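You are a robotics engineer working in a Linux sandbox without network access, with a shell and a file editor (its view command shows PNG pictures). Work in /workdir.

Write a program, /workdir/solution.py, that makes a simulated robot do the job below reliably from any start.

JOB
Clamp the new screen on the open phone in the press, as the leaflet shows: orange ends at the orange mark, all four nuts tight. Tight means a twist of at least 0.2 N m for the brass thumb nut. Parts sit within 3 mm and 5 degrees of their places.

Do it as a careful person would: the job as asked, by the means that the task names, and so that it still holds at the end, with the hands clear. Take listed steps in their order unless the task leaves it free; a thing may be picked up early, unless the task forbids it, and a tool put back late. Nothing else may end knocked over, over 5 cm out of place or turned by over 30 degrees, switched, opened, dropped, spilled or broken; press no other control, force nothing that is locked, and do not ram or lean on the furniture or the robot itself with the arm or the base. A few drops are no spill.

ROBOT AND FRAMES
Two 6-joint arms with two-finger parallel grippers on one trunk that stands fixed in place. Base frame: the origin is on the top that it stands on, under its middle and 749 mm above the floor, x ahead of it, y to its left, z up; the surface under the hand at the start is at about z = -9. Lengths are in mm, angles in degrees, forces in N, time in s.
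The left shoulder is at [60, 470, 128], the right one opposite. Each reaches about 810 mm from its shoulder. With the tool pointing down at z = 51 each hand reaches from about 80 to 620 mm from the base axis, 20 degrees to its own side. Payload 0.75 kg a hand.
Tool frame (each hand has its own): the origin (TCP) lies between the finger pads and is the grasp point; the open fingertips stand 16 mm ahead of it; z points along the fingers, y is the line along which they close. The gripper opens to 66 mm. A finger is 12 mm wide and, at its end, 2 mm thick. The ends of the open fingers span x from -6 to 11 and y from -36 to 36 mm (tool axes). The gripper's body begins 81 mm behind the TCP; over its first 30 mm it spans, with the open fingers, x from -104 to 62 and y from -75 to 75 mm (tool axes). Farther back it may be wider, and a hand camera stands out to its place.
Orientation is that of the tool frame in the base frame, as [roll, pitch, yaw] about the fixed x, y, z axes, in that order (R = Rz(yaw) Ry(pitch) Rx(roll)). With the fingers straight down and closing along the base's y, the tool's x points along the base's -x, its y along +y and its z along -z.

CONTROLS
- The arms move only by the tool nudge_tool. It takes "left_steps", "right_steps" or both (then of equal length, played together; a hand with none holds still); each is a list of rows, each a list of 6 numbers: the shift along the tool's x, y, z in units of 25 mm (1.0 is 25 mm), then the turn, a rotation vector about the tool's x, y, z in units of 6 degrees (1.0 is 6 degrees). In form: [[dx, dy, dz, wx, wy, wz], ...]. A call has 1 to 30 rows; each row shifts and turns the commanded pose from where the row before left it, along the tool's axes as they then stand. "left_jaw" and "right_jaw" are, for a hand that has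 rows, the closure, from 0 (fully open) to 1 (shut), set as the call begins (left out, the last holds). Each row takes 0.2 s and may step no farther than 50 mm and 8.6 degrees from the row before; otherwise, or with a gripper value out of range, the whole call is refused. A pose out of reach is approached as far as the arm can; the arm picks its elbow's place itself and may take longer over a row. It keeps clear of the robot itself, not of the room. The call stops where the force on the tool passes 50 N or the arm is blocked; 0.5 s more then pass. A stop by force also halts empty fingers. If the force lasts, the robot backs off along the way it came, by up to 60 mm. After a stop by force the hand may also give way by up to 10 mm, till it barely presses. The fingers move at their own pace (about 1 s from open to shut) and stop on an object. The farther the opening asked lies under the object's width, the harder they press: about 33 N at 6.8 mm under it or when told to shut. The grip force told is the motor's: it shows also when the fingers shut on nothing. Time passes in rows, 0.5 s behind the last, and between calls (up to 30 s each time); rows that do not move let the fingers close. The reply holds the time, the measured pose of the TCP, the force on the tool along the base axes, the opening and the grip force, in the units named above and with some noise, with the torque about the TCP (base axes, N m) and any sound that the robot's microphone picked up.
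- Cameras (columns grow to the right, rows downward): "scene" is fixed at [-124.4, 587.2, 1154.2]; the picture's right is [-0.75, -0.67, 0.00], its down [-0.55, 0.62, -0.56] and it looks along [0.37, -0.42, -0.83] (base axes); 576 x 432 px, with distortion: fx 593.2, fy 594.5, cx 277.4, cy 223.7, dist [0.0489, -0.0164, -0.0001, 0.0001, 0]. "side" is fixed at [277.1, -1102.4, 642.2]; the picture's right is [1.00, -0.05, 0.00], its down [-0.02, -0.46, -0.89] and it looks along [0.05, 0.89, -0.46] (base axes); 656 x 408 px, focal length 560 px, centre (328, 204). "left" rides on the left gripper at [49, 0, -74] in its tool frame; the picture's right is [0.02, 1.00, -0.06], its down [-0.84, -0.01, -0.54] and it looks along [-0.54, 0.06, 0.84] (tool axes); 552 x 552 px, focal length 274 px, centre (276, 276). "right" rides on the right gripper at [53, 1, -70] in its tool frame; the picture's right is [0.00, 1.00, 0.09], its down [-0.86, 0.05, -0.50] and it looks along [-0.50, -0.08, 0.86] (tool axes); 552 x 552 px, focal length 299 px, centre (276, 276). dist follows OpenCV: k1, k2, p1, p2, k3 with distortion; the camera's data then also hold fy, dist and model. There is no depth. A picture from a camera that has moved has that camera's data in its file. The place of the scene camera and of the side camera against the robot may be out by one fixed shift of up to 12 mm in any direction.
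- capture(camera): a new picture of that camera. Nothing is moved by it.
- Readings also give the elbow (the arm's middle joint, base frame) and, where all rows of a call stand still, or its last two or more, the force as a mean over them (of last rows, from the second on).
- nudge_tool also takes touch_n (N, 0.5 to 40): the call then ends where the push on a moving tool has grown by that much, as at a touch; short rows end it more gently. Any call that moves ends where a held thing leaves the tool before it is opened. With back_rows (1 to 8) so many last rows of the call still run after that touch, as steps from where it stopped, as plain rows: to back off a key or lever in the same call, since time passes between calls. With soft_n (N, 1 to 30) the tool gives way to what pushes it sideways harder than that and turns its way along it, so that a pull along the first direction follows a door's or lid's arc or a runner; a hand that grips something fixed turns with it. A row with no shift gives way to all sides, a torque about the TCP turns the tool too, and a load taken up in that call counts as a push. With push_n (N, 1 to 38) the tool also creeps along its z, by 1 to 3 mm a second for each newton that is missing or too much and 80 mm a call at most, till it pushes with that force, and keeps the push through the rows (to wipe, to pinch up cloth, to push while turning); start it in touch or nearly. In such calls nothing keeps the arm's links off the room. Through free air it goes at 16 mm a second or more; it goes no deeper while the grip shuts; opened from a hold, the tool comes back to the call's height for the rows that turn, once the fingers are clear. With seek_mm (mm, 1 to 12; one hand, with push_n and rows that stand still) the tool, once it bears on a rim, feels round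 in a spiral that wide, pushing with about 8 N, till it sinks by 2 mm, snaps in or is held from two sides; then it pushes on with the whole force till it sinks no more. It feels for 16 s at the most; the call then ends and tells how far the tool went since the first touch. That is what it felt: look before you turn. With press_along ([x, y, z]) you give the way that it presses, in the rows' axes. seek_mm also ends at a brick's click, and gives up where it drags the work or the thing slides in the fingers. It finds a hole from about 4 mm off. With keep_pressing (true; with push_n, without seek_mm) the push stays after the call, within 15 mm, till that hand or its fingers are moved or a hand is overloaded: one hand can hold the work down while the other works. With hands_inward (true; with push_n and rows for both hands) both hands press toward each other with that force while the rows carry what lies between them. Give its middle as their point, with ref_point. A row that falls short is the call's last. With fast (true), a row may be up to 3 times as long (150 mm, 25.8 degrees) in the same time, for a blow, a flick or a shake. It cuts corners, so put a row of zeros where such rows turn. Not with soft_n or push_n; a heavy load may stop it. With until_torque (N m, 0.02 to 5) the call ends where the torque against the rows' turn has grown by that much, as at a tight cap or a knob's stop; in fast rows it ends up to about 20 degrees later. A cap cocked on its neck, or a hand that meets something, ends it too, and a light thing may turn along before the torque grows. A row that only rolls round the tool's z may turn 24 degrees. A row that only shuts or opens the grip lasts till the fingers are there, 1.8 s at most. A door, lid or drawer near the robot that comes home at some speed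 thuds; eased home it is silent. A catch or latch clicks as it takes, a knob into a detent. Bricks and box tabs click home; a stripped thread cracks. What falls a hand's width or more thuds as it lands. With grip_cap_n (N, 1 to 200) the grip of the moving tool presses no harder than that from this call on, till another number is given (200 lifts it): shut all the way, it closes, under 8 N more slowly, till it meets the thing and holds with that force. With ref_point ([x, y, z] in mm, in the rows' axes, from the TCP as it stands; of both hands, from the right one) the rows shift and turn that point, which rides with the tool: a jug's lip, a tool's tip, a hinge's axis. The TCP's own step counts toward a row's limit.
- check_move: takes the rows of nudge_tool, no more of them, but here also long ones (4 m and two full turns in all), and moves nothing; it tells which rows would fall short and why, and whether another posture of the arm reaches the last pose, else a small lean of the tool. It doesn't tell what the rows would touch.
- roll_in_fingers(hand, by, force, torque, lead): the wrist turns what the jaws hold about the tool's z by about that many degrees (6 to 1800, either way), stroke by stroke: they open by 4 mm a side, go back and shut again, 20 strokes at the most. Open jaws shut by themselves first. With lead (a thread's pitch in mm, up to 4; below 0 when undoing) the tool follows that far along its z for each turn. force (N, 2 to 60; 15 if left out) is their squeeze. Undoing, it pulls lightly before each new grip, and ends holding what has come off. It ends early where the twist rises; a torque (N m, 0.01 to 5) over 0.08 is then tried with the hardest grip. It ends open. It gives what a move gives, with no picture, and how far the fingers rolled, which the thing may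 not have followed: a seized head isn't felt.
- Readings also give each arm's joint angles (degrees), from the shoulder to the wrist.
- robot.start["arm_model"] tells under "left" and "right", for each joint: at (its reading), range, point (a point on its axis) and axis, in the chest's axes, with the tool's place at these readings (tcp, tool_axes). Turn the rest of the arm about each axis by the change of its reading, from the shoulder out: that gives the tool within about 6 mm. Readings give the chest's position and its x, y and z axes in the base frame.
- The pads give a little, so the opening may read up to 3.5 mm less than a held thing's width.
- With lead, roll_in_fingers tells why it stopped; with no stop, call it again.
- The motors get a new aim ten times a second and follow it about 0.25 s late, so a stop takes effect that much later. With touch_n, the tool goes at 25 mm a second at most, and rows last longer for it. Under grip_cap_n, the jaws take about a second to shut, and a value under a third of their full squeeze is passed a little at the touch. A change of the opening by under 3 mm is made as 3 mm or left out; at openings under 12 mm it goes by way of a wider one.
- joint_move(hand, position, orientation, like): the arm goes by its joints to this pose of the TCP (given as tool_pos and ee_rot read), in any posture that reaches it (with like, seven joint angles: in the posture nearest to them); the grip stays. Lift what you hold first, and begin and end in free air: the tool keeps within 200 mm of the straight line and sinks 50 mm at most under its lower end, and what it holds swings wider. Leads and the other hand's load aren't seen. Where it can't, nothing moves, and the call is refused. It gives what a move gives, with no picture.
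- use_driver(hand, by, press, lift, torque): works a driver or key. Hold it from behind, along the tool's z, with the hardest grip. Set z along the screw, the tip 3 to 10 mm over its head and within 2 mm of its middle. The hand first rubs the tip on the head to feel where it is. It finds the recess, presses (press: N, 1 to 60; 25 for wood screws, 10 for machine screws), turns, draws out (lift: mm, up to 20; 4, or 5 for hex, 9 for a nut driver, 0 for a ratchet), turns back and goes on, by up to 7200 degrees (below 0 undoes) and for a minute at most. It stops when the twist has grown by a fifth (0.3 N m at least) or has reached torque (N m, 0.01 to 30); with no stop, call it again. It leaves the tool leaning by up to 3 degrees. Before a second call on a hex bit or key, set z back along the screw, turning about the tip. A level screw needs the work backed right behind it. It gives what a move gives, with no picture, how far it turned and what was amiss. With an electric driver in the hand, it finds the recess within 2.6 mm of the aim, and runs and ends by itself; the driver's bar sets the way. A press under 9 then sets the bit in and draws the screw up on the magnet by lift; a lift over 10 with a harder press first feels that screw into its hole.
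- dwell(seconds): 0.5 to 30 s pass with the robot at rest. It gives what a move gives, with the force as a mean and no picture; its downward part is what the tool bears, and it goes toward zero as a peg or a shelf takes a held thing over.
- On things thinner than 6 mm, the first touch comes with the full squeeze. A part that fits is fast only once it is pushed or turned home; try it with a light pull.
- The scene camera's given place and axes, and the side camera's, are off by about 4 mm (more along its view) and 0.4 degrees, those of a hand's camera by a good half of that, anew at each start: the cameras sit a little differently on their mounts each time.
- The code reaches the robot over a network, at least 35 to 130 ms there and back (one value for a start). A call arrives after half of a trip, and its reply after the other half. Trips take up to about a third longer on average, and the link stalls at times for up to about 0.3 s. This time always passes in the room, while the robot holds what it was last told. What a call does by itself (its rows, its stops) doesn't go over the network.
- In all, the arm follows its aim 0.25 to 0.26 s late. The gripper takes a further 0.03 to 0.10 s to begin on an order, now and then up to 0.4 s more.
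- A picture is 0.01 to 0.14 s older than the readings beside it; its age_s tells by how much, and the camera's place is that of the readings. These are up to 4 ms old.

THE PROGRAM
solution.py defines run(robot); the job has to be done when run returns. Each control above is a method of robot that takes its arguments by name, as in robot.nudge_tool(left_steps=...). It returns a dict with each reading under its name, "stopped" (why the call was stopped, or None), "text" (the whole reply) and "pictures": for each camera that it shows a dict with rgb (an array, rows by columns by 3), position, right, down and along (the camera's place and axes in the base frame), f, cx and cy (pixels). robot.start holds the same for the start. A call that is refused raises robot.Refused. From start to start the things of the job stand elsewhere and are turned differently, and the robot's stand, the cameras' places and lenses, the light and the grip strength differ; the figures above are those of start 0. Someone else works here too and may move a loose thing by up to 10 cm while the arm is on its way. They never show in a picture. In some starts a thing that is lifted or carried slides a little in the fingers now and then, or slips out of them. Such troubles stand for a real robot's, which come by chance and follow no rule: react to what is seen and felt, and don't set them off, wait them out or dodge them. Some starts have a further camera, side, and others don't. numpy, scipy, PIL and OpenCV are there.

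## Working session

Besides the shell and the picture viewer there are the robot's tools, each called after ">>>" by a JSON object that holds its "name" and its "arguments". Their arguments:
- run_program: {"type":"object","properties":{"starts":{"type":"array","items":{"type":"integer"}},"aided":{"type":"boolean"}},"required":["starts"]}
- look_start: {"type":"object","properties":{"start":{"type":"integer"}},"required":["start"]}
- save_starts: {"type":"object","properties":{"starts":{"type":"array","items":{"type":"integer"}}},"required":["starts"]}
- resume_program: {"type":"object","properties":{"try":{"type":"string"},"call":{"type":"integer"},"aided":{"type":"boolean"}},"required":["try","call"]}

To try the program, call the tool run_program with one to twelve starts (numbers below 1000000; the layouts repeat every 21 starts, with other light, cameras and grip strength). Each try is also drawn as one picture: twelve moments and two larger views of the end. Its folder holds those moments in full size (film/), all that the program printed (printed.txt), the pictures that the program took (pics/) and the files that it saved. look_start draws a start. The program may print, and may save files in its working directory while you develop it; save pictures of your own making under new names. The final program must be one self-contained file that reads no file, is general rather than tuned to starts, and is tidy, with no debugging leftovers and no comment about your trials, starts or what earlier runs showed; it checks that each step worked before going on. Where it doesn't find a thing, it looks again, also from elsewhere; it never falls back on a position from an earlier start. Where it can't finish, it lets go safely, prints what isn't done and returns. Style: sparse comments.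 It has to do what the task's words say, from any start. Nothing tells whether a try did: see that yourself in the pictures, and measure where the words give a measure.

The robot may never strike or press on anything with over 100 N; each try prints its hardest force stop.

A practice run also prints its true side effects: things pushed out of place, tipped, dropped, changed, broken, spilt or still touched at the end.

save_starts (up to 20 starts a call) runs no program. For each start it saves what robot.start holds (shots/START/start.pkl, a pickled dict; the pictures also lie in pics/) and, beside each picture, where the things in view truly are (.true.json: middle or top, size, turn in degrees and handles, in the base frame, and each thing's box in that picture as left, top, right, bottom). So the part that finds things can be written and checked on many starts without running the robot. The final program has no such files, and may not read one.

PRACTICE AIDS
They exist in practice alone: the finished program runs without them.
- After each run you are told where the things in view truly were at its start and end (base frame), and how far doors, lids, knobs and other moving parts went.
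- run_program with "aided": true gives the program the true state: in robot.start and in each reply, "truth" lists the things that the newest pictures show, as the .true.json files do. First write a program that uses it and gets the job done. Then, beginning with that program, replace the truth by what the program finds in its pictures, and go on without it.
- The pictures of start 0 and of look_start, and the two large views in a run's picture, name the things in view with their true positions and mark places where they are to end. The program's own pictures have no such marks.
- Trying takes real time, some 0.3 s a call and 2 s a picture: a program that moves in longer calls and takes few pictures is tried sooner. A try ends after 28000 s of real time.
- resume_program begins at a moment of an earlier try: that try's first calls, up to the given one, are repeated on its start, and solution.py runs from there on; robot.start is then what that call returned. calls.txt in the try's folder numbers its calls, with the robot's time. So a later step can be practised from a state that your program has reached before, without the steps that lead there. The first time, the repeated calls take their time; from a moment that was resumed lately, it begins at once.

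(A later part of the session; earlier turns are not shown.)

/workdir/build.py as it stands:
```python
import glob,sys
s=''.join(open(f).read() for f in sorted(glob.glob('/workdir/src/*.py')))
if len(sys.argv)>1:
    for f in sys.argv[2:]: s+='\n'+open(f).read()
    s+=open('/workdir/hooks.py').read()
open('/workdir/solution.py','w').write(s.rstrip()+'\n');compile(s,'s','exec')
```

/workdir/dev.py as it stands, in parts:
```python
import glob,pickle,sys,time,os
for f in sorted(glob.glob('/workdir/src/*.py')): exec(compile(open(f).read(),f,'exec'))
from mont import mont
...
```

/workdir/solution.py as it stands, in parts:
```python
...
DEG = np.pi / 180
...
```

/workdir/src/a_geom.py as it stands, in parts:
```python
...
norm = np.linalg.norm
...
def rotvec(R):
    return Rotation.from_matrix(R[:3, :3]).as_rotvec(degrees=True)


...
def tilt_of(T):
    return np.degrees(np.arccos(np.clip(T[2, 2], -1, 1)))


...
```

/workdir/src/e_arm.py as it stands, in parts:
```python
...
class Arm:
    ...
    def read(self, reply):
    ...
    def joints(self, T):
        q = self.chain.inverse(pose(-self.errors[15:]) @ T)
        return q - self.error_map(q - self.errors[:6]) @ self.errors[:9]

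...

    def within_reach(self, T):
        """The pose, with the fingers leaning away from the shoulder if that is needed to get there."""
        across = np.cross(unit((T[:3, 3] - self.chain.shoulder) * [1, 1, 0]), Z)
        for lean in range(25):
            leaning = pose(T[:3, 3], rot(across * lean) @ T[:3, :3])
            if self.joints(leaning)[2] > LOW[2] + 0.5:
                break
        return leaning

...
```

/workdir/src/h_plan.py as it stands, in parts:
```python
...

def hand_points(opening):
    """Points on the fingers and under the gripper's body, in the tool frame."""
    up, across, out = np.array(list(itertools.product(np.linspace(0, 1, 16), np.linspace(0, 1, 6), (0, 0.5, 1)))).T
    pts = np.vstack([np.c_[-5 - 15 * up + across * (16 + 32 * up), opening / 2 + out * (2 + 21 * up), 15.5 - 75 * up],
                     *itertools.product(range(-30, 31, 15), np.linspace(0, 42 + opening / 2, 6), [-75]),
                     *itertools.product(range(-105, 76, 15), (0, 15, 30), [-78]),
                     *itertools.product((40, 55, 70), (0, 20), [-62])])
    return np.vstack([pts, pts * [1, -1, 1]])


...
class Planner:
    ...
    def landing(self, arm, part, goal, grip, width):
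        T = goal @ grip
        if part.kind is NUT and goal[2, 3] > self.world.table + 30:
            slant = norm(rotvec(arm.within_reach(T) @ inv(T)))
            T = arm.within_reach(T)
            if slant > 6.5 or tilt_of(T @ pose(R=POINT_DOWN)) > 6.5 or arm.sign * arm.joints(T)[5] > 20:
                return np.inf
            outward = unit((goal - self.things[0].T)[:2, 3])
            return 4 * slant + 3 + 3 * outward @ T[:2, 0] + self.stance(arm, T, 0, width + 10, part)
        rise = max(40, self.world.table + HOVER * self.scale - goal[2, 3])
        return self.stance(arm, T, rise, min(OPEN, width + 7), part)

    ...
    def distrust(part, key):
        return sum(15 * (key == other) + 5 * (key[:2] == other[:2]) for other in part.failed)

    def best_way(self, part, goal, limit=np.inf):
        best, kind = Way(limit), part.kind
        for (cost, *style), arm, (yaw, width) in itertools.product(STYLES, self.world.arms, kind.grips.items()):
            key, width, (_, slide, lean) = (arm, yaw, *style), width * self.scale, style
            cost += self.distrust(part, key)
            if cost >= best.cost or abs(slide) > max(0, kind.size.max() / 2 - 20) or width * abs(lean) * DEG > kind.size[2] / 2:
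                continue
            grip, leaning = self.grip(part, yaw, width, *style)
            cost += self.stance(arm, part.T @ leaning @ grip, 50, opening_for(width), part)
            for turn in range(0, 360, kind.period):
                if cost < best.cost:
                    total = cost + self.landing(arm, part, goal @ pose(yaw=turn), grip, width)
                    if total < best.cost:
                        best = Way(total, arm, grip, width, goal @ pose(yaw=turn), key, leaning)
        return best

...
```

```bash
        for rating, kind, T in sorted(rated, key=lambda item: -item[0]):
            gaps = [footprint_gap(thing.kind, thing.T, self.scale, T[:3, 3]) for thing in self.things()]
            if self.missing(kind):
                dbg('stock', kind.name, f'{rating:.2f} {T[0, 3]:.0f},{T[1, 3]:.0f},{yaw_of(T):.0f}', round(min(gaps)))
                if rating > 0.42 and min(gaps) > min(kind.size[:2]) / 2 - 6:
                    self.parts.append(Part(kind, T))
                elif all(norm((T - hint.T)[:2, 3]) > 50 for hint in self.hints + self.parts if hint.kind is kind):
                    self.hints.append(Part(kind, T))
        self.rest = self.rest or self.slots_of_rest()

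    def slots_of_rest(self):
        """Phone, screen and plate lie in a row, so two of them tell where the third is."""
        row = [next((part.T for part in self.of_kind(kind)), None) for kind in (PHONE, SCREEN, PLATE)]
        found = [T for T in row if T is not None]
        if len(found) == 2:
            k = [T is None for T in row].index(True)
            a, b = (T[:3, 3] for T in found)
            found.append(pose(a + (b - a) * (-1, 0.5, 2)[k], found[0][:3, :3]))
            self.hints.insert(0, Part((PHONE, SCREEN, PLATE)[k], found[-1]))
        return [T[:3, 3] for T in found]

    def forget(self, part):
        self.parts.remove(part)
        self.hints.insert(0, part)

    def inspect(self, part):
        """Look closely from three sides for a part that may lie near its last pose."""
        kind, table = part.kind, self.world.table
        for attempt in range(3):
            point = np.r_[part.T[:2, 3], min(part.T[2, 3], table + 30)]
            self.use(min(self.arms, key=lambda arm: abs(norm((point - arm.chain.shoulder)[:2]) - 380) - 40 * (arm is self.arm)))
            self.arm.jaws(OPEN, rows=1)
            views = [self.view_of(point, turn + 25 * attempt, lean, distance) for turn, lean, distance in CLOSE_VIEWS]
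            views = [view for view in views if view]
            if footprint_gap(PRESS, self.base, self.scale, point) < 30:
                for view in views:
                    with contextlib.suppress(Lost):
                        self.track_base(view)
            twins = [kind.middle(twin.T, self.scale) for twin in self.of_kind(kind)]
            fit = hunt(views, kind, part.T, self.scale, table, self.in_the_way(part.T), twins)
            dbg('HUNT', kind.name, np.array([fit.rating, fit.score, fit.worst, fit.count]), keep_hunt(self, views, part, fit))
            if fit.rating < 0.25:
                return
            near, part.T = norm((fit.T - part.T)[:2, 3]) < 70, fit.T
            if near and fit.rating > 0.5 - 0.06 * attempt:
                part.T, part.seat, part.wound = resting(kind, fit.T), None, 0.0
                self.parts.append(part)
                self.accept(part)
                return

    def find(self, kind):
        """Make sure that all parts of a kind are known."""
        for attempt in range(3):
            if attempt and self.missing(kind):
                self.take_stock(self.look_around())
            for hint in [hint for hint in self.hints if hint.kind is kind][:5]:
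                if self.missing(kind):
                    self.inspect(hint)
            self.hints = [hint for hint in self.hints if hint.kind is not kind]
        return not self.missing(kind)

    def locate(self, part):
        """Bring a part's pose up to date from a new picture."""
        view, kind, others = self.arm.look(), part.kind, self.in_the_way(part.T, part)
        best = examine(view, kind, part.T, self.scale, 7, 6, others)
        if best.rating < 0.55:
            taken = [other for other in self.things() if other is not part]
            fits = [fit for fit in scan(view, kind, part.T[2, 3], self.scale) if norm((fit.T - part.T)[:2, 3]) < 130
                    and all(footprint_gap(other.kind, other.T, self.scale, fit.T[:3, 3]) > 0 for other in taken)]
            fits = [fit for fit in fits if fit.rating > 0.5 and tilt_of(part.T) < 4]
            other = best_of(fits + [examine(view, kind, part.T, self.scale, 16, 9, others)])
            best = other if other.rating > best.rating + 0.05 else best
        change = untwist(inv(part.T) @ best.T) * [1, 1, 1, 1, 1, kind is not NUT]
        dbg('locate', kind.name, round(best.score, 2), round(float(best.rating), 2), round(best.count), change)
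        if best.rating < 0.3:
            raise Lost(part)
        part.T = resting(kind, best.T, part.T)
        if norm(change[:2]) > 14 or abs(wrap(change[5], kind.period)) > 10:
            raise Moved(f"the {kind.name} has been moved")

    def track_load(self, view):
        """Measure how the part sits in the fingers; it may have slid or swung there."""
        kind, tool = self.load.kind, self.arm.tool()
        pivot, expected = tool @ PADS, tool @ (self.held if self.grasped is None else self.grasped)
        others = self.in_the_way(expected, self.load)
        freedom = [1, 1, 1, 1, 1, 0.05 if kind is NUT and abs(self.held[2, 2]) > 0.9 else 1]

        def fit_from(T, sigma):
            return rate([view], kind, fit_shape([view], kind.shape, T, self.scale, np.multiply(sigma, freedom), 5, others, pivot=pivot), self.scale)

        best = fit_from(expected, [1.2, 1.5, 1, 1, 1, 1.5] if self.grasped is None else 0.5)
        swings = [pivot @ twist([0, 0, 0, 0, swing, 0]) @ inv(pivot) @ tool @ self.held for swing in (0, 7, -7, 16, -16)]
        slid = best_of(fit_from(T, [3, 2, 3, 2, 5, 2]) for swung in swings
                       for T in [swung] + view.search(kind.shape, swung, self.scale, 10, step=1, others=others, count=2))
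        dbg('load', np.array([best.rating, slid.rating]), round(best.count), untwist(inv(pivot) @ best.T @ inv(expected) @ pivot), *([] if slid.rating <= best.rating + 0.05 else ['SLID', untwist(inv(pivot) @ slid.T @ inv(expected) @ pivot)]), self.arm.width)
        if slid.rating > best.rating + 0.05:
            best, self.grasped = slid, None
        if best.rating < 0.22:
            raise Trouble(f"the {kind.name} cannot be made out in the hand")
        self.held = inv(tool) @ best.T
        if self.grasped is None:
            self.grasped = self.held

    def track(self, anew=False):
        view = self.arm.look()
        moved = self.track_base(view, anew)
        self.track_load(view)
        return moved

    def accept(self, part):
        """Count a part as in place if it is."""
        for index in self.free_seats(part.kind) * (part.kind is not NUT):
            miss = untwist(inv(self.seat_pose(part.kind, index, part.T)) @ part.T)
            if norm(miss[:2]) < (1.9 if part.kind is PLATE else 2.5) and abs(miss[2]) < 2.2 and norm(miss[3:]) < 3.5:
                part.seat = index
        return part.seat is not None


# ---------------------------------------------------------------- the job

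class Job(Bench):
    def planner(self):
        return Planner(self.world, self.things(), self.rest)

    # ---- taking and placing

    def approach(self, part, way):
        """Bring the open fingers round a part, looking at it on the way."""
        arm, kind = way.arm, part.kind
        self.use(arm)
        arm.jaws(opening_for(way.width), rows=1)
        across, _, along = apply(inv(way.grip), kind.corners(self.scale)).T
        clear = 19 - np.interp(0, [0, 1], [along.min(), 0]) if tilt_of(part.T) > 60 else (kind.size[2] - kind.tips[2]) * self.scale + 5

        def above(height):
            return arm.within_reach(part.T @ way.lean @ way.grip @ pose(-Z * height))

        arm.travel(above(clear + 90), self.floor, 30)
        self.locate(part)
        arm.glide(above(clear + 30), 20)
        self.locate(part)
        for _ in range(3):
            aimed = above(clear)
            arm.glide(aimed)
            arm.settle(aimed, 0.7, 3)
            self.locate(part)
            if norm((inv(arm.tool()) @ above(clear))[:2, 3]) < 2:
                break
        arm.settle(above(clear), 0.5 if way.width > 50 else 1.2, 5)
        arm.glide(above(0), 5)
        arm.settle(above(0), 0.8, 5, height=1)
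        dbg('at grasp', untwist(inv(above(0)) @ arm.tool()), arm.reply[arm.side + '_wrist_force'])
        if (inv(arm.tool()) @ above(0))[2, 3] > 2.5:
            raise Trouble(f"the fingers do not get round the {kind.name}")

    def pick(self, part, way):
        self.approach(part, way)
        arm = self.arm
        arm.jaws(0, part.kind.squeeze, 7)
        dbg('width', arm.width, round(way.width, 1), arm.reply[arm.side + '_grasp_force'])
        if not way.width - 5.5 < arm.width < way.width + 2.5:
            raise Trouble(f"the grip missed the {part.kind.name}")
        self.load, self.held, self.grasped = part, inv(arm.tool()) @ part.T @ way.lean, None
        part.seat = None
        self.lift()
        self.track_load(arm.look())

    def carry_floor(self, p):
        tool = self.arm.tool()
        return self.floor(p, max(17, tool[2, 3] - apply(tool @ self.held, self.load.kind.corners(self.scale))[:, 2].min()))

    def lift(self):
        here = self.arm.tool()
        self.arm.glide(self.arm.within_reach(raised(here, max(5, self.carry_floor(here[:3, 3]) - here[2, 3]))), 10)

    def tool_for(self, goal):
        return self.arm.within_reach(goal @ inv(self.held))

    def miss(self, goal):
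        return untwist(inv(goal) @ self.arm.tool() @ self.held)

    def let_go(self):
        arm = self.arm
        if self.load:
            self.load.T = arm.tool() @ self.held
        self.load = None
        arm.jaws(arm.width + 8)
        here = arm.tool()
        height = max(20, self.floor(here[:3, 3]) - here[2, 3])
        arm.glide(arm.within_reach(here @ pose(-Z * height)), 10)

    def set_down(self, goal):
        arm, part = self.arm, self.load
        arm.travel(self.tool_for(raised(goal, 50)), self.carry_floor, 20)
        with contextlib.suppress(Trouble):
            self.track_load(arm.look())
        arm.glide(self.tool_for(raised(goal, 6)))
        arm.settle(self.tool_for(raised(goal, 5)), 1, 3, height=1)
        arm.glide(self.tool_for(raised(goal, part.kind.drop - 1)), 3, exact=False)
        self.let_go()
        part.T = resting(part.kind, part.T, ground=apply(goal, part.kind.corners(self.scale))[:, 2].min())

    def hover(self, goal, height):
        """Carry the load over its seat, and follow the base if that has been moved."""
        for _ in range(3):
            self.arm.travel(self.tool_for(raised(goal(), height)), self.carry_floor, 20)
            if self.track(True) < 6:
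                break

    def line_up(self, goal, height):
        """Hold the part a little above its seat, true to the base as last seen."""
        arm, below = self.arm, height - self.miss(goal())[2]
        if below > 2:
            arm.glide(arm.within_reach(raised(arm.tool(), below + 3)), 5)
            self.track()
        arm.glide(self.tool_for(raised(goal(), height + 1)), 8)
        self.track()
        arm.settle(self.tool_for(raised(goal(), height)))
        dbg('lined up', self.miss(goal()), true_miss(self.load.kind, goal()))

    def wiggle(self, goal, radius):
        """Circle the held part round a pose while it bears down."""
        arm, path = self.arm, []
        for k in range(17):
            swing = pose(rot(Z * 45 * k) @ X * radius * (k < 16), yaw=0.5 * radius * np.sin(k * np.pi / 8))
            path.append(arm.nearby(self.tool_for(goal @ swing), arm.q))
        arm.follow(path, exact=False)

    def insert(self, part, index, way):
        kind, guide = part.kind, part.kind.guide * self.scale

        def goal():
            return self.seat_pose(kind, index, way.goal)

        def sunk_to(height):
            self.track()
            miss = self.miss(goal())
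            dbg('down', round(height, 1), miss, self.arm.reply[self.arm.side + '_wrist_force'], true_miss(kind, goal()))
            return miss[2] < height + 1.5 and norm(miss[3:5]) < 2.5

        self.hover(goal, self.world.table + HOVER * self.scale - goal()[2, 3])
        for attempt in range(4):
            self.line_up(goal, guide + 3)
            for height in sorted({max(kind.drop, guide - 7), kind.drop}, reverse=True):
                self.arm.glide(self.tool_for(raised(goal(), height - 1.3)), 2.5, exact=False)
                if not sunk_to(height):
                    self.wiggle(raised(goal(), height - 1.3), 1.2 + 0.5 * attempt)
                    if not sunk_to(height):
                        break
            else:
                if kind is not PLATE or norm(self.miss(goal())[:2]) < 1 + 0.3 * attempt:
                    self.let_go()
                    return self.confirm(part, goal)
        raise Trouble(f"the {kind.name} does not go into its seat")

    def confirm(self, part, goal):
        self.arm.jaws(OPEN, rows=3)
        view = self.arm.look()
        self.track_base(view)
        fit = examine(view, part.kind, goal(), self.scale, 3, 3, self.in_the_way(part.T, part), 0.5)
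        dbg('CONFIRM', part.kind.name, round(float(fit.rating), 2), untwist(inv(goal()) @ fit.T), true_miss(part.kind, goal()))
        part.T = fit.T
        if fit.rating < 0.35 or not self.accept(part):
            raise Lost(part)

    # ---- nuts

    def start_nut(self, nut, index, way):
        arm = self.arm

        def goal():
            return self.seat_pose(NUT, index, way.goal)

        def check_swing():
            if abs(self.held[2, 2]) < np.cos(8 * DEG):
                raise Trouble("the nut has swung in the fingers")

        def on_stud(attempt):
            self.track_load(arm.look())
            dbg('nut down', self.miss(goal()), true_miss(NUT, goal()))
            check_swing()
            return self.miss(goal())[2] < -1.4 + 0.3 * attempt

        check_swing()
        self.hover(goal, 22)
        check_swing()
        for attempt in range(4):
            self.line_up(goal, 2.5)
            arm.glide(self.tool_for(raised(goal(), -3.5)), 1.5, exact=False)
            if on_stud(attempt):
                break
            self.wiggle(raised(goal(), -3.5), 1 + 0.4 * attempt)
            if on_stud(attempt):
                break
        else:
            raise Trouble("the nut does not go onto its stud")
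        nut.T, nut.seat, nut.wound, self.load = raised(goal(), -3.5), index, 0.0, None
        arm.roll(160 - arm.rolled(), 12)

    def nut_grip(self, nut, heading, offset):
        return self.arm.within_reach(tool_down(nut.T[:3, 3] + 18 * Z, heading) @ pose(-offset * X))

    def regrip(self, nut, firm):
        """Let go, wind the wrist back, look where the nut is and take it again; tells the hand's heading."""
        arm, width = self.arm, NUT.size[0] * self.scale
        arm.jaws(width + 14, rows=2)
        arm.roll(-160 - arm.rolled())
        heading = yaw_of(arm.tool() @ pose(R=POINT_DOWN))
        fit = examine(arm.look(), NUT, nut.T, self.scale, 6, 0, (), 1.5)
        dbg('regrip', nut.wound, round(float(fit.rating), 2), (fit.T - nut.T)[:3, 3], round(tilt_of(fit.T), 1), round(fit.T[2, 3] - self.seat_pose(NUT, nut.seat)[2, 3], 1), true_miss(NUT, nut.T))
        if fit.rating < 0.3 or tilt_of(fit.T) > 8:
            raise Lost(nut)
        nut.T = pose(fit.T[:3, 3])
        arm.settle(self.nut_grip(nut, heading, 2 * firm), 0.6, 4, height=0.6)
        arm.jaws(0, FULL_GRIP if firm else 20)
        if abs(arm.width - width + 1.5) > 3.5:
            raise Lost(nut)
        return heading

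    def twist_nut(self, nut, heading, angle):
        """Turn about the stud and return the torque that meets the wrist."""
        arm = self.arm
        steps = np.linspace(0, angle, int(angle / 7) + 2)[1:]
        arm.follow([arm.nearby(self.nut_grip(nut, heading - step, 2), arm.q) for step in steps], exact=False, rest=3)
        return arm.reply[arm.side + "_torque"][2]

    def tighten(self, nut):
        """Run the nut down and turn it until it resists by more than the twist asked for."""
        arm, free, slips = self.arm, [0.07] * 3, 0
        while nut.wound < 3600 and slips < 4 and not nut.tight:
            heading = self.regrip(nut, nut.wound > 900)
            if nut.wound <= 900:
                arm.roll(320)
                nut.wound += 320
                continue
            hard = []
            while arm.rolled() < (160 if hard else 105) and len(hard) < 9 and max(hard, default=0) < TIGHT + 0.16:
                angle = 5 if hard or slips else 20
                torque = self.twist_nut(nut, heading, angle)
                heading -= angle
                if hard or torque > np.median(free) + 0.14:
                    hard.append(torque - np.median(free))
                else:
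                    free += [torque] * (slips == 0)
                    nut.wound += angle
            dbg('stroke', nut.wound, np.array(free[-14:]), np.array(hard), arm.width, arm.reply[arm.side + '_grasp_force'])
            nut.tight = max(hard, default=0) > TIGHT + 0.16 or sum(twist > TIGHT + 0.03 for twist in hard) > 1
            slips += sum(twist > 0.1 for twist in hard) > 2
        self.let_go()
        if not nut.tight:
            raise Trouble("a nut does not get tight")

    def return_to(self, nut):
        """Get the fingers back round a nut that is already on its stud."""
        way = self.planner().best_way(nut, nut.T)
        if way.arm is None:
            raise Trouble("a nut is out of reach")
        self.approach(nut, way)

    # ---- the order of work

    def next_move(self, kind):
        """Match the loose parts of a kind to its free seats; no seat means a stop on the table."""
        loose, planner = [part for part in self.of_kind(kind) if part.seat is None], self.planner()
        for part in loose:
            if tilt_of(part.T) > 60:
                return part, None, planner.best_tumble(part)
        ways = {(part, i): planner.best_way(part, self.seat_pose(kind, i)) for part in loose for i in self.free_seats(kind)}
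        pairs = min((list(zip(loose, order)) for order in itertools.permutations(self.free_seats(kind))),
                    key=lambda pairs: sum(min(ways[pair].cost, 70) for pair in pairs))
        part, index = min(pairs, key=lambda pair: (footprint_gap(PRESS, self.base, self.scale, pair[0].T[:3, 3]) > 20, ways[pair].cost))
        way = ways[part, index]
        if way.cost > 45:
            stopover = planner.best_stopover(part, self.seat_pose(kind, index))
            dbg('stopover', way.cost, stopover.cost)
            if stopover.cost + 25 < way.cost:
                return part, None, stopover
        return part, index, way

    def step(self, kind):
        """Bring one part of a kind nearer to its place."""
        for nut in self.of_kind(NUT):
            if nut.seat is not None and not nut.tight:
                self.return_to(nut)
                return self.tighten(nut)
        part, index, way = self.next_move(kind)
        if way.arm is None:
            raise Lost(part)
        dbg('=== MOVE', kind.name, part.T[:3, 3], round(tilt_of(part.T)), index, way.arm.side, way.key[1:], round(way.cost, 1), SPY.t)
        part.failed.append(way.key)
        try:
            self.pick(part, way)
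        except Moved:
            part.failed = []
            raise
        if index is None:
            self.set_down(way.goal)
        elif kind is NUT:
            self.start_nut(part, index, way)
            self.tighten(part)
        else:
            self.insert(part, index, way)
        part.failed = []

    def back_off(self):
        """Get the hand empty and clear after something went wrong."""
        arm, part = self.arm, self.load
        if part:
            arm.jaws(0, part.kind.squeeze, 7)
        if part and arm.width > 3:
            with contextlib.suppress(Trouble):
                self.lift()
                return self.set_down(self.lay_by(part))
        if self.load:
            self.forget(part)
        self.let_go()

    def lay_by(self, part):
        """Where to put the load down: where it came from if that is sound, or else on a free spot."""
        now = self.arm.tool() @ self.held
        goals = [resting(part.kind, turned(pose(spot, now[:3, :3]), turn), ground=spot[2])
                 for spot in self.planner().free_spots(part) for turn in (0, 60, -60, 120, -120)]
        if tilt_of(part.T) < 1 and footprint_gap(PRESS, self.base, self.scale, part.T[:3, 3]) > 10:
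            goals.insert(0, part.T)
        return max(goals, key=lambda goal: min(3, *(self.arm.margin(raised(goal, dz) @ inv(self.held)) for dz in (0, 50))))

    def undone(self):
        return [kind for kind, seats in SEATS.items() if sum(part.done for part in self.of_kind(kind)) < len(seats)]

    def get_ready(self):
        for _ in range(3):
            views = self.look_around()
            if self.find_base(views) and self.calibrate():
                return self.take_stock(views)
        raise Trouble("the press base was not found")

    def work(self):
        self.get_ready()
        for kind, seats in SEATS.items():
            for _ in range(9 + 3 * len(seats)):
                if kind not in self.undone() or not self.find(kind):
                    break
                try:
                    self.step(kind)
                except Trouble as trouble:
                    dbg('TROUBLE', trouble)
                    self.recover(trouble)
            if kind in self.undone():
                raise Trouble(f"a {kind.name} " + ("was not found" if self.missing(kind) else "could not be fitted"))

    def recover(self, trouble):
        for _ in range(3):
            with contextlib.suppress(Trouble):
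                self.back_off()
                break
        if isinstance(trouble, Lost) and trouble.part:
            self.forget(trouble.part)
        elif isinstance(trouble, Lost):
            self.find_base(self.look_around())


def run(robot):
    job = Job(robot)
    try:
        job.work()
    except Trouble as trouble:
        print(f"Stopped, as {trouble}. Not done: {', '.join(kind.name for kind in job.undone())}.")
    if job.arm:
        with contextlib.suppress(Trouble):
            job.park(job.arm)
E
python3 - <<'E'
import re
def sub(f,a,b):
    s=open(f).read();assert a in s,(f,a);open(f,'w').write(s.replace(a,b))
sub('src/a_geom.py','import itertools\n','import contextlib\nimport itertools\n')
s=open('src/e_arm.py').read()
a=s.index('    def travel(');b=s.index('        if self.margin(T) < -1:')
s=s[:a]+'''    def clear(self, p, floor):
        """The nearest point that is above floor(point) and clear of the robot and the leaflet."""
        p = np.array([min(p[0], FRONT), p[1], p[2]])
        for centre, radius in ((self.chain.shoulder, 225), (0 * Z, 190)):
            out = (p - centre) * [1, 1, 0]
            p += unit(out) * max(0, radius - norm(out))
        return np.r_[p[:2], max(p[2], floor(p))]

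    def travel(self, T, floor, step=25.0):
        """Go anywhere: straight out into the clear, across, and straight in."""
        def detour(p):
            return self.clear(p, floor)

'''+s[b:]
open('src/e_arm.py','w').write(s)
s=open('src/f_world.py').read()
a=s.index('class Spot');b=s.index('class Sighting')
s=s[:a]+'''class Spot:
    """Where the base stood for a while: x, y and yaw."""

    def __init__(self, *value):
        self.value = self.prior = np.array(value, float)


'''+s[b:]
s=s.replace('''        x, y, lift, yaw = spot.value
        return pose([x, y, self.table + lift * self.scale], yaw=yaw)''','''        return pose([*spot.value[:2], self.table], yaw=spot.value[2])''')
s=s.replace("np.zeros((6, 24))","np.zeros((6, 23))").replace("Z * sighting.spot.value[2] - ray","-ray").replace("J[5, 23] = 1\n        J[2, 22] = self.scale\n","J[5, 22] = 1\n")
s=s.replace("[[8, 0.06]] + [s.sigma for s in spots]","[[8, 0.06], [30] * 3 * len(spots)]").replace("38 + 4 * spots.index(s.spot) + np.arange(4)","38 + 3 * spots.index(s.spot) + np.arange(3)").replace("reshape(-1, 4)","reshape(-1, 3)")
s=s.replace("A part's pose against","The base's pose against")
open('src/f_world.py','w').write(s.rstrip()+'\n\n\n')
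sub('src/g_find.py','def footprint_gap(','''def resting(kind, T, like=None, ground=None):
    """A measured pose, levelled if it nearly is, or if it is known to lie on the ground.

    Of the turns that look the same, the one nearest to `like` is taken.
    """
    if like is not None:
        turn = yaw_of(inv(T) @ like)
        T = T @ pose(yaw=turn if kind is NUT else kind.period * round(turn / kind.period))
    if kind is NUT and abs(T[2, 2]) < 0.6:
        T = T @ pose(yaw=np.degrees(np.arctan2(T[2, 1], T[2, 0])))
    up = max((T[:3, :3] @ face for face in kind.faces), key=lambda v: v[2])
    if ground is not None or up[2] > np.cos((6 if kind.holds else 2) * DEG):
        T = pose(T[:3, 3], facing_up(up) @ T[:3, :3])
    return T if ground is None else raised(T, ground - apply(T, kind.corners(1))[:, 2].min())


def footprint_gap(''')
sub('src/i_job.py','''        across, _, along = apply(inv(way.grip), kind.corners(self.scale)).T
        clear = 19 - np.interp(0, [0, 1], [along.min(), 0]) if tilt_of(part.T) > 60 else (kind.size[2] - kind.tips[2]) * self.scale + 5
''','''        clear = (kind.size[2] - kind.tips[2]) * self.scale + 5
        if tilt_of(part.T) > 60:
            clear = 19 - apply(inv(way.grip), kind.corners(self.scale))[:, 2].min()
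''')
h=open('hooks.py').read()
a=h.index('def true_miss');b=h.index('MOVES=[]')
h=h[:a]+'''tp=lambda t:pose([*t['centre'][:2],t['foot_top_z'][0]],yaw=t['yaw'])
def true_miss(kind,near):
    tr=SPY.truth or [];b=[t for t in tr if t['name']=='press base'];c=[t for t in tr if t['name']==TN[kind]]
    if not b or not c: return ''
    s=JOB.scale;G=min((tp(b[0])@pose(S[:3,3]*s,S[:3,:3]) for S in SEATS[kind]),key=lambda G:norm((G-near)[:3,3]));t=min(c,key=lambda t:norm(tp(t)[:3,3]-G[:3,3]));d=untwist(inv(G)@tp(t))
    return f"TRUE {(near[:3,:3].T@(tp(t)-G)[:3,3]).round(1)} yaw {d[5]:.0f} tilt {t.get('tilt')} base {b[0]['centre'][:2]} {b[0]['yaw']}"
HUNTS=[]
def keep_hunt(job,views,part,fit):
    c=[t for t in SPY.seen if t['name']==TN[part.kind]];m=part.kind.middle(fit.T,job.scale)
    c=[t for t in c if all(norm(t['centre']-p.kind.middle(p.T,job.scale))>12 for p in job.of_kind(part.kind))]
    HUNTS.append(dict(kind=part.kind.name,guess=part.T,T=fit.T,rating=fit.rating,scale=job.scale,table=job.world.table,base=job.base,parts=[(p.kind.name,p.T,p.seat) for p in job.parts],truth=c[-1:],all=SPY.seen[-40:],call=len(CALLS),
        views=[dict(png=cv2.imencode('.png',v.rgb)[1],cam=v.T,f=v.f,free=np.packbits(v.free>.5)) for v in views]))
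    return f"{m.round()} yaw {yaw_of(fit.T):.0f} tilt {tilt_of(fit.T):.0f} from {part.T[:3,3].round()} TRUE {[(t['centre'],t['yaw'],t.get('tilt')) for t in c[-1:]]}"
_init=Bench.__init__
def init(s,r):
    global JOB
    JOB=s;_init(s,r)
Bench.__init__=init
'''+h[b:]
h=h.replace("s.t=0\n","s.t=0;s.seen=[]\n").replace("            extra=[","            if name=='capture': s.seen=s.seen[-60:]+list(o.get('truth',[]))\n            extra=[").replace("pickle.dump(MOVES,open('moves.pkl','wb'))","pickle.dump(MOVES,open('moves.pkl','wb'));pickle.dump(HUNTS,open('hunts.pkl','wb'))")
h=h.replace("dbg('  reply',name,o['stopped'],extra)","dbg('  reply',name,extra or o['stopped'])")
open('hooks.py','w').write(h)
E
cat > p1.py <<'E'
# planner choices for all layouts, from the truth
from dev import *
TN={'press base':PRESS,'blue end nest':NEST,'red bed block':BED,'open phone body':PHONE,'new screen':SCREEN,'green rubber pad':PAD,'pressure plate':PLATE,'black cross bar':BAR,'brass thumb nut':NUT}
import dev
dev.dbg=lambda *a:None
r,_=load('runs/018_start1');job=Job(r)
for k in map(int,sys.argv[1:]):
    t0=time.time();b=[t for t in LAY[k] if t['name']=='press base'][0];job.world.scale=SC[k];job.world.table=b['foot_top_z'][0]+.5;job.spot=Spot(*b['centre'][:2],b['yaw'])
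    job.parts=[Part(TN[t['name']],pose([*t['centre'][:2],job.world.table+TN[t['name']].lift*SC[k]],yaw=t['yaw'])) for t in LAY[k] if t is not b];job.rest=job.slots_of_rest();out=[]
    for kind in SEATS:
        while job.free_seats(kind):
            p,i,w=job.next_move(kind)
            if w.cost>14 or i is None: out.append(f"{kind.name}{i}:{w.arm and w.arm.side[0]}{w.key and w.key[1:]}{w.cost:.0f}".replace(' ',''))
            if not w.arm: break
            p.T,p.seat=raised(w.goal,-9*(kind is NUT and i is not None)),i
    print(k,round(time.time()-t0),*out,flush=True)
E
export OMP_NUM_THREADS=1; (python3 p1.py $(seq 0 10) > /tmp/a.txt 2>&1 &  python3 p1.py $(seq 11 20) > /tmp/b.txt 2>&1; wait); cat /tmp/a.txt /tmp/b.txt
```

```text
Still running in the background as job /tmp/bash_jobs.1000/18bbe5603bdd (pid 5461).
```

```bash
cat /tmp/a.txt /tmp/b.txt
```

```text
(no output)
```

```bash
cd /workdir; kill -- -$(cat /tmp/bash_jobs.1000/18bbe5603bdd/pid); sed -i 's/^            if not w.arm: break/            if os.environ.get("V"): print(kind.name,i,w.key and w.key[1:],w.cost,time.time()-t0,flush=True)\n            if not w.arm or len(out)>14: break/' p1.py; OMP_NUM_THREADS=1 V=1 timeout 60 python3 p1.py 0 | head -30
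```

```text
bed 0 (180, 8, 0, 0) 22.6119833329537 0.059946298599243164
nest 0 (270, 0, 0, 0) 0.0 0.2600233554840088
nest 1 (90, 0, 0, 0) 0.0 0.26590681076049805
phone 0 (0, 0, 0, 0) 0.0 0.27016639709472656
screen 0 (0, 0, 0, 0) 1.991403208282918 0.2801814079284668
pad 0 (0, -8, 0, 0) 21.51448641932806 0.3236415386199951
plate 0 (0, 0, 0, 0) 2.4545580797197433 0.33374452590942383
bar 1 (90, 0, 0, 0) 7.60171935834348 0.7687132358551025
bar 0 (90, 0, 0, 0) 7.60171935834348 0.777174711227417
```

```bash
cd /workdir; cat > ed.py <<'E'
def sub(f,a,b,n=1):
    f='/workdir/'+(f if '.' in f else [x for x in __import__('glob').glob('src/*.py') if f in x][0]);s=open(f).read();assert a in s and (n==0 or s.count(a)==n),(f,s.count(a),a);open(f,'w').write(s.replace(a,b))
def between(f,a,b,new):
    f='/workdir/'+(f if '.' in f else [x for x in __import__('glob').glob('src/*.py') if f in x][0]);s=open(f).read();i=s.index(a);j=s.index(b,i);open(f,'w').write(s[:i]+new+s[j:])
E
python3 - <<'E'
from ed import *
between('h_plan','            slant = norm(rotvec(arm.within','            outward =','''            if T[2, 2] > -0.995 or arm.sign * arm.joints(T)[5] > 20:
                return np.inf
            T = arm.within_reach(T, 6)
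            slant = 180 - tilt_of(T)
''')
sub('e_arm','def within_reach(self, T):','def within_reach(self, T, most=24):')
sub('e_arm','for lean in range(25):','for lean in range(most + 1):')
sub('h_plan','def hand_points(','@functools.lru_cache(None)\ndef hand_points(')
sub('a_geom','import itertools','import functools\nimport itertools')
E
export OMP_NUM_THREADS=1; (timeout 400 python3 p1.py $(seq 0 10) > /tmp/a.txt 2>&1 &  timeout 400 python3 p1.py $(seq 11 20) > /tmp/b.txt 2>&1; wait); cat /tmp/a.txt /tmp/b.txt; grep -h MOVE runs/016_start0/out.txt
```

```text
0 37 bed0:l(180,8,0,0)23 pad0:r(0,-8,0,0)22 nutNone:l(0,0,0,0)1 nutNone:l(0,0,0,0)2
1 11 nest1:l(90,-15,0,0)15 nutNone:l(0,-15,0,0)16 nutNone:l(120,-22,0,0)25
2 9 bar1:l(90,8,0,0)16
3 2 nest0:l(90,8,0,-18)28 pad0:l(180,-15,0,0)30 bar1:l(270,0,0,-9)17
4 2 pad0:r(0,-22,0,0)36
5 2 pad0:l(0,15,0,0)29
6 33 nestNone:l(270,0,0,0)7 bar1:r(90,0,0,0)16 nutNone:l(0,0,0,0)12
7 6 nest0:l(90,0,0,0)14 pad0:r(0,-8,0,0)22 nutNone:l(90,-15,0,0)17
8 4 bar0:l(90,0,0,9)20 bar1:l(270,8,0,-9)26 nut1:l(30,0,0,0)40
9 5 pad0:l(0,8,0,0)16 bar1:l(90,-8,0,0)19
10 20 bed0:l(0,8,0,0)15 nest0:r(270,-15,0,-18)36 pad0:r(0,-8,0,0)26 nut2:l(0,0,0,0)17 nutNone:l(150,0,0,0)3
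11 37 nest1:l(90,-15,0,0)15 nest0:l(90,8,0,18)26 pad0:l(0,8,0,0)20 nutNone:l(0,0,0,0)3 nutNone:l(0,0,0,0)12
12 7 bar0:l(90,15,0,9)33 nut0:l(0,0,0,0)24
13 2 phone0:r(0,-15,0,0)36 screen0:r(0,-15,0,0)31 pad0:r(180,22,0,0)36 plate0:r(0,-22,0,0)32
14 7 phone0:r(0,-15,0,0)27 screen0:r(0,-15,0,0)27 pad0:l(0,0,0,0)19 plate0:r(0,-15,0,0)25 nutNone:l(90,-22,0,0)25
15 2 screen0:l(0,-8,0,0)19 pad0:l(180,0,0,0)15 plate0:l(0,22,0,0)25
16 12 pad0:r(0,-15,0,0)31 bar1:l(90,-22,0,0)38 nut2:l(240,0,0,0)19 nut3:r(60,0,0,-9)21
17 4 pad0:l(180,-15,0,0)29
18 23 nestNone:l(270,0,0,0)0 pad0:l(0,22,0,0)37 bar0:l(270,-8,0,0)21 nut2:r(210,0,0,-9)20 nut1:l(0,0,0,0)20 nutNone:l(0,0,0,0)2
19 4 bar0:l(90,-30,36,0)55
20 27 bar1:l(270,22,0,0)33 nutNone:l(270,-22,0,0)24
[56] === MOVE bed [472.54 187.82  -6.84] 0 left (0, 8) 24.4 110.3
[87] === MOVE nest [334.39 136.67  -6.84] 1 left (90, 0) 0.0 186.5
[118] === MOVE nest [190.41   3.75  -6.84] 0 right (270, 0) 0.0 231.5
[149] === MOVE phone [ 262.57 -289.15    4.2 ] 0 right (0, 0) 0.0 283.9
[180] === MOVE screen [ 357.96 -271.72    4.2 ] 0 right (180, 0) 2.0 333.2
[210] === MOVE pad [487.56 -70.2   -6.84] 0 right (180, -8) 25.2 372.4
[226] === MOVE pad [490.54 -67.96  -7.46] 0 right (0, 8) 25.4 401.4
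[232] === MOVE pad [510.1  -69.47  -6.72] 0 right (180, -15) 32.2 416.7
[267] === MOVE plate [ 440.01 -257.04    4.2 ] 0 right (0, 0) 6.8 470.1
[298] === MOVE bar [188.1  -87.73  -6.84] 1 right (90, 0) 8.4 509.5
[329] === MOVE bar [436.44 334.5   -6.84] 0 left (90, 0) 8.4 550.4
[361] === MOVE nut [113.1  205.76  -6.84] 1 left (60, 0) 0.0 596.3
[456] === MOVE nut [246.09 191.35  -6.84] 0 left (210, 0) 2.5 801.6
[554] === MOVE nut [204.99 167.19  -6.84] None left (0, 0) 0.7 1014.7
[572] === MOVE nut [159.5  -80.5   -6.58] 2 right (0, 0) 0.7 1071.4
[672] === MOVE nut [401.39 190.79  -6.84] None left (0, 0) 1.9 1272.1
[695] === MOVE nut [160.42 -64.51  -6.22] 3 right (150, 0) 1.9 1338.8
```

```bash
cd /workdir; python3 - <<'E'
from ed import *
sub('h_plan','''            cost += self.distrust(part, key)
            if cost >= best.cost or abs(slide) > max(0, kind.size.max() / 2 - 20) or width * abs(lean) * DEG > kind.size[2] / 2:''','''            uneven = width * abs(lean) * DEG
            cost += self.distrust(part, key) + 3 * max(0, uneven - 1.5)
            if cost >= best.cost or abs(slide) > max(0, kind.size.max() / 2 - 20) or uneven > kind.size[2] / 2:''')
E
python3 build.py dev; python3 -m pyflakes solution.py 2>&1 | head
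```

```text
python3.13: No module named pyflakes
```

>>> {"name": "run_program", "arguments": {"starts": [3,10], "aided": true}}

```text
start 3: the program ran to its end; ended at 794 s after 579 calls; force stops 0; side effects: press nut2 is still touched; picture: runs/019_start3/film.png
truly, at the start (base frame, mm): press base middle [343.0, 36.0, 26.0], turned -88.0 degrees; blue end nest middle [653.0, 293.0, 10.0], turned -77.0 degrees; blue end nest middle [356.0, 302.0, 10.0], turned -7.0 degrees; red bed block middle [444.0, 340.0, -1.0], turned 157.0 degrees; open phone body middle [272.0, -231.0, 10.0], turned 100.0 degrees; new screen middle [359.0, -204.0, 8.0], turned -92.0 degrees; green rubber pad middle [483.0, 20.0, -1.0], turned -91.0 degrees; pressure plate middle [441.0, -184.0, 10.0], turned 88.0 degrees; black cross bar middle [218.0, -27.0, 0.0], turned -8.0 degrees; black cross bar middle [234.0, 399.0, 0.0], turned 6.0 degrees; brass thumb nut middle [251.0, 200.0, 2.0], turned -85.0 degrees; brass thumb nut middle [199.0, 210.0, 2.0], turned -67.0 degrees; brass thumb nut middle [293.0, 267.0, 2.0], turned 82.0 degrees; brass thumb nut middle [452.0, 278.0, 2.0], turned -136.0 degrees; ribbed rest middle [357.0, -207.0, 1.0], turned -76.0 degrees; leaflet middle [639.0, 25.0, 132.0], turned -90.0 degrees
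truly, at the end (base frame, mm): press base middle [343.0, 36.0, 26.0], turned -88.0 degrees; blue end nest middle [345.0, -21.0, 23.0], turned -88.0 degrees; blue end nest middle [342.0, 94.0, 23.0], turned 92.0 degrees; red bed block middle [343.0, 36.0, 13.0], turned -88.0 degrees; open phone body middle [344.0, 37.0, 20.0], turned -88.0 degrees; new screen middle [344.0, 37.0, 25.0], turned -88.0 degrees; green rubber pad middle [344.0, 37.0, 30.0], turned 92.0 degrees; pressure plate middle [343.0, 36.0, 37.0], turned 92.0 degrees; black cross bar middle [343.0, 74.0, 45.0], turned -88.0 degrees; black cross bar middle [344.0, -1.0, 45.0], turned -88.0 degrees; brass thumb nut middle [251.0, 200.0, 2.0], turned -85.0 degrees; brass thumb nut middle [199.0, 210.0, 2.0], turned -67.0 degrees; brass thumb nut middle [388.0, 75.0, 59.0], turned -76.0 degrees; brass thumb nut middle [452.0, 278.0, 2.0], turned -136.0 degrees; green main board middle [337.0, -487.0, 8.0], turned -83.0 degrees; brown link board middle [265.0, -448.0, 7.0], turned -83.0 degrees
CRASH

start 10: the program ran to its end; ended at 624 s after 461 calls; force stops 0; side effects: press nut0 is still touched; picture: runs/019_start10/film.png
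truly, at the start (base frame, mm): press base middle [369.0, -19.0, 33.0], turned -95.0 degrees; blue end nest middle [263.0, 168.0, 15.0], turned -81.0 degrees; blue end nest middle [539.0, 241.0, 15.0], turned -168.0 degrees; red bed block middle [434.0, 342.0, 3.0], turned 85.0 degrees; open phone body middle [242.0, -192.0, 13.0], turned 77.0 degrees; new screen middle [339.0, -213.0, 11.0], turned 83.0 degrees; green rubber pad middle [482.0, -45.0, 3.0], turned -95.0 degrees; pressure plate middle [436.0, -222.0, 13.0], turned -98.0 degrees; black cross bar middle [237.0, -1.0, 4.0], turned -176.0 degrees; black cross bar middle [395.0, 131.0, 4.0], turned 98.0 degrees; brass thumb nut middle [127.0, 241.0, 7.0], turned 162.0 degrees; brass thumb nut middle [265.0, 281.0, 7.0], turned -3.0 degrees; brass thumb nut middle [384.0, 261.0, 7.0], turned -125.0 degrees; brass thumb nut middle [455.0, 214.0, 7.0], turned 24.0 degrees; ribbed rest middle [337.0, -208.0, 4.0], turned -97.0 degrees; frame glue carton middle [613.0, 385.0, 45.0], turned -31.0 degrees
truly, at the end (base frame, mm): press base middle [369.0, -18.0, 33.0], turned -95.0 degrees; blue end nest middle [364.0, -82.0, 30.0], turned -95.0 degrees; blue end nest middle [376.0, 45.0, 30.0], turned 85.0 degrees; red bed block middle [369.0, -18.0, 18.0], turned -95.0 degrees; open phone body middle [371.0, -17.0, 26.0], turned -95.0 degrees; new screen middle [370.0, -19.0, 31.0], turned -95.0 degrees; green rubber pad middle [370.0, -19.0, 37.0], turned -95.0 degrees; pressure plate middle [370.0, -20.0, 45.0], turned -95.0 degrees; black cross bar middle [366.0, -59.0, 53.0], turned -95.0 degrees; black cross bar middle [372.0, 22.0, 53.0], turned 85.0 degrees; brass thumb nut middle [323.0, 27.0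, 68.0], turned 38.0 degrees; brass thumb nut middle [265.0, 281.0, 7.0], turned -3.0 degrees; brass thumb nut middle [384.0, 261.0, 7.0], turned -125.0 degrees; brass thumb nut middle [455.0, 214.0, 7.0], turned 24.0 degrees; brown link board middle [290.0, -440.0, 10.0], turned -79.0 degrees; green main board middle [364.0, -474.0, 11.0], turned -79.0 degrees
CRASH
```

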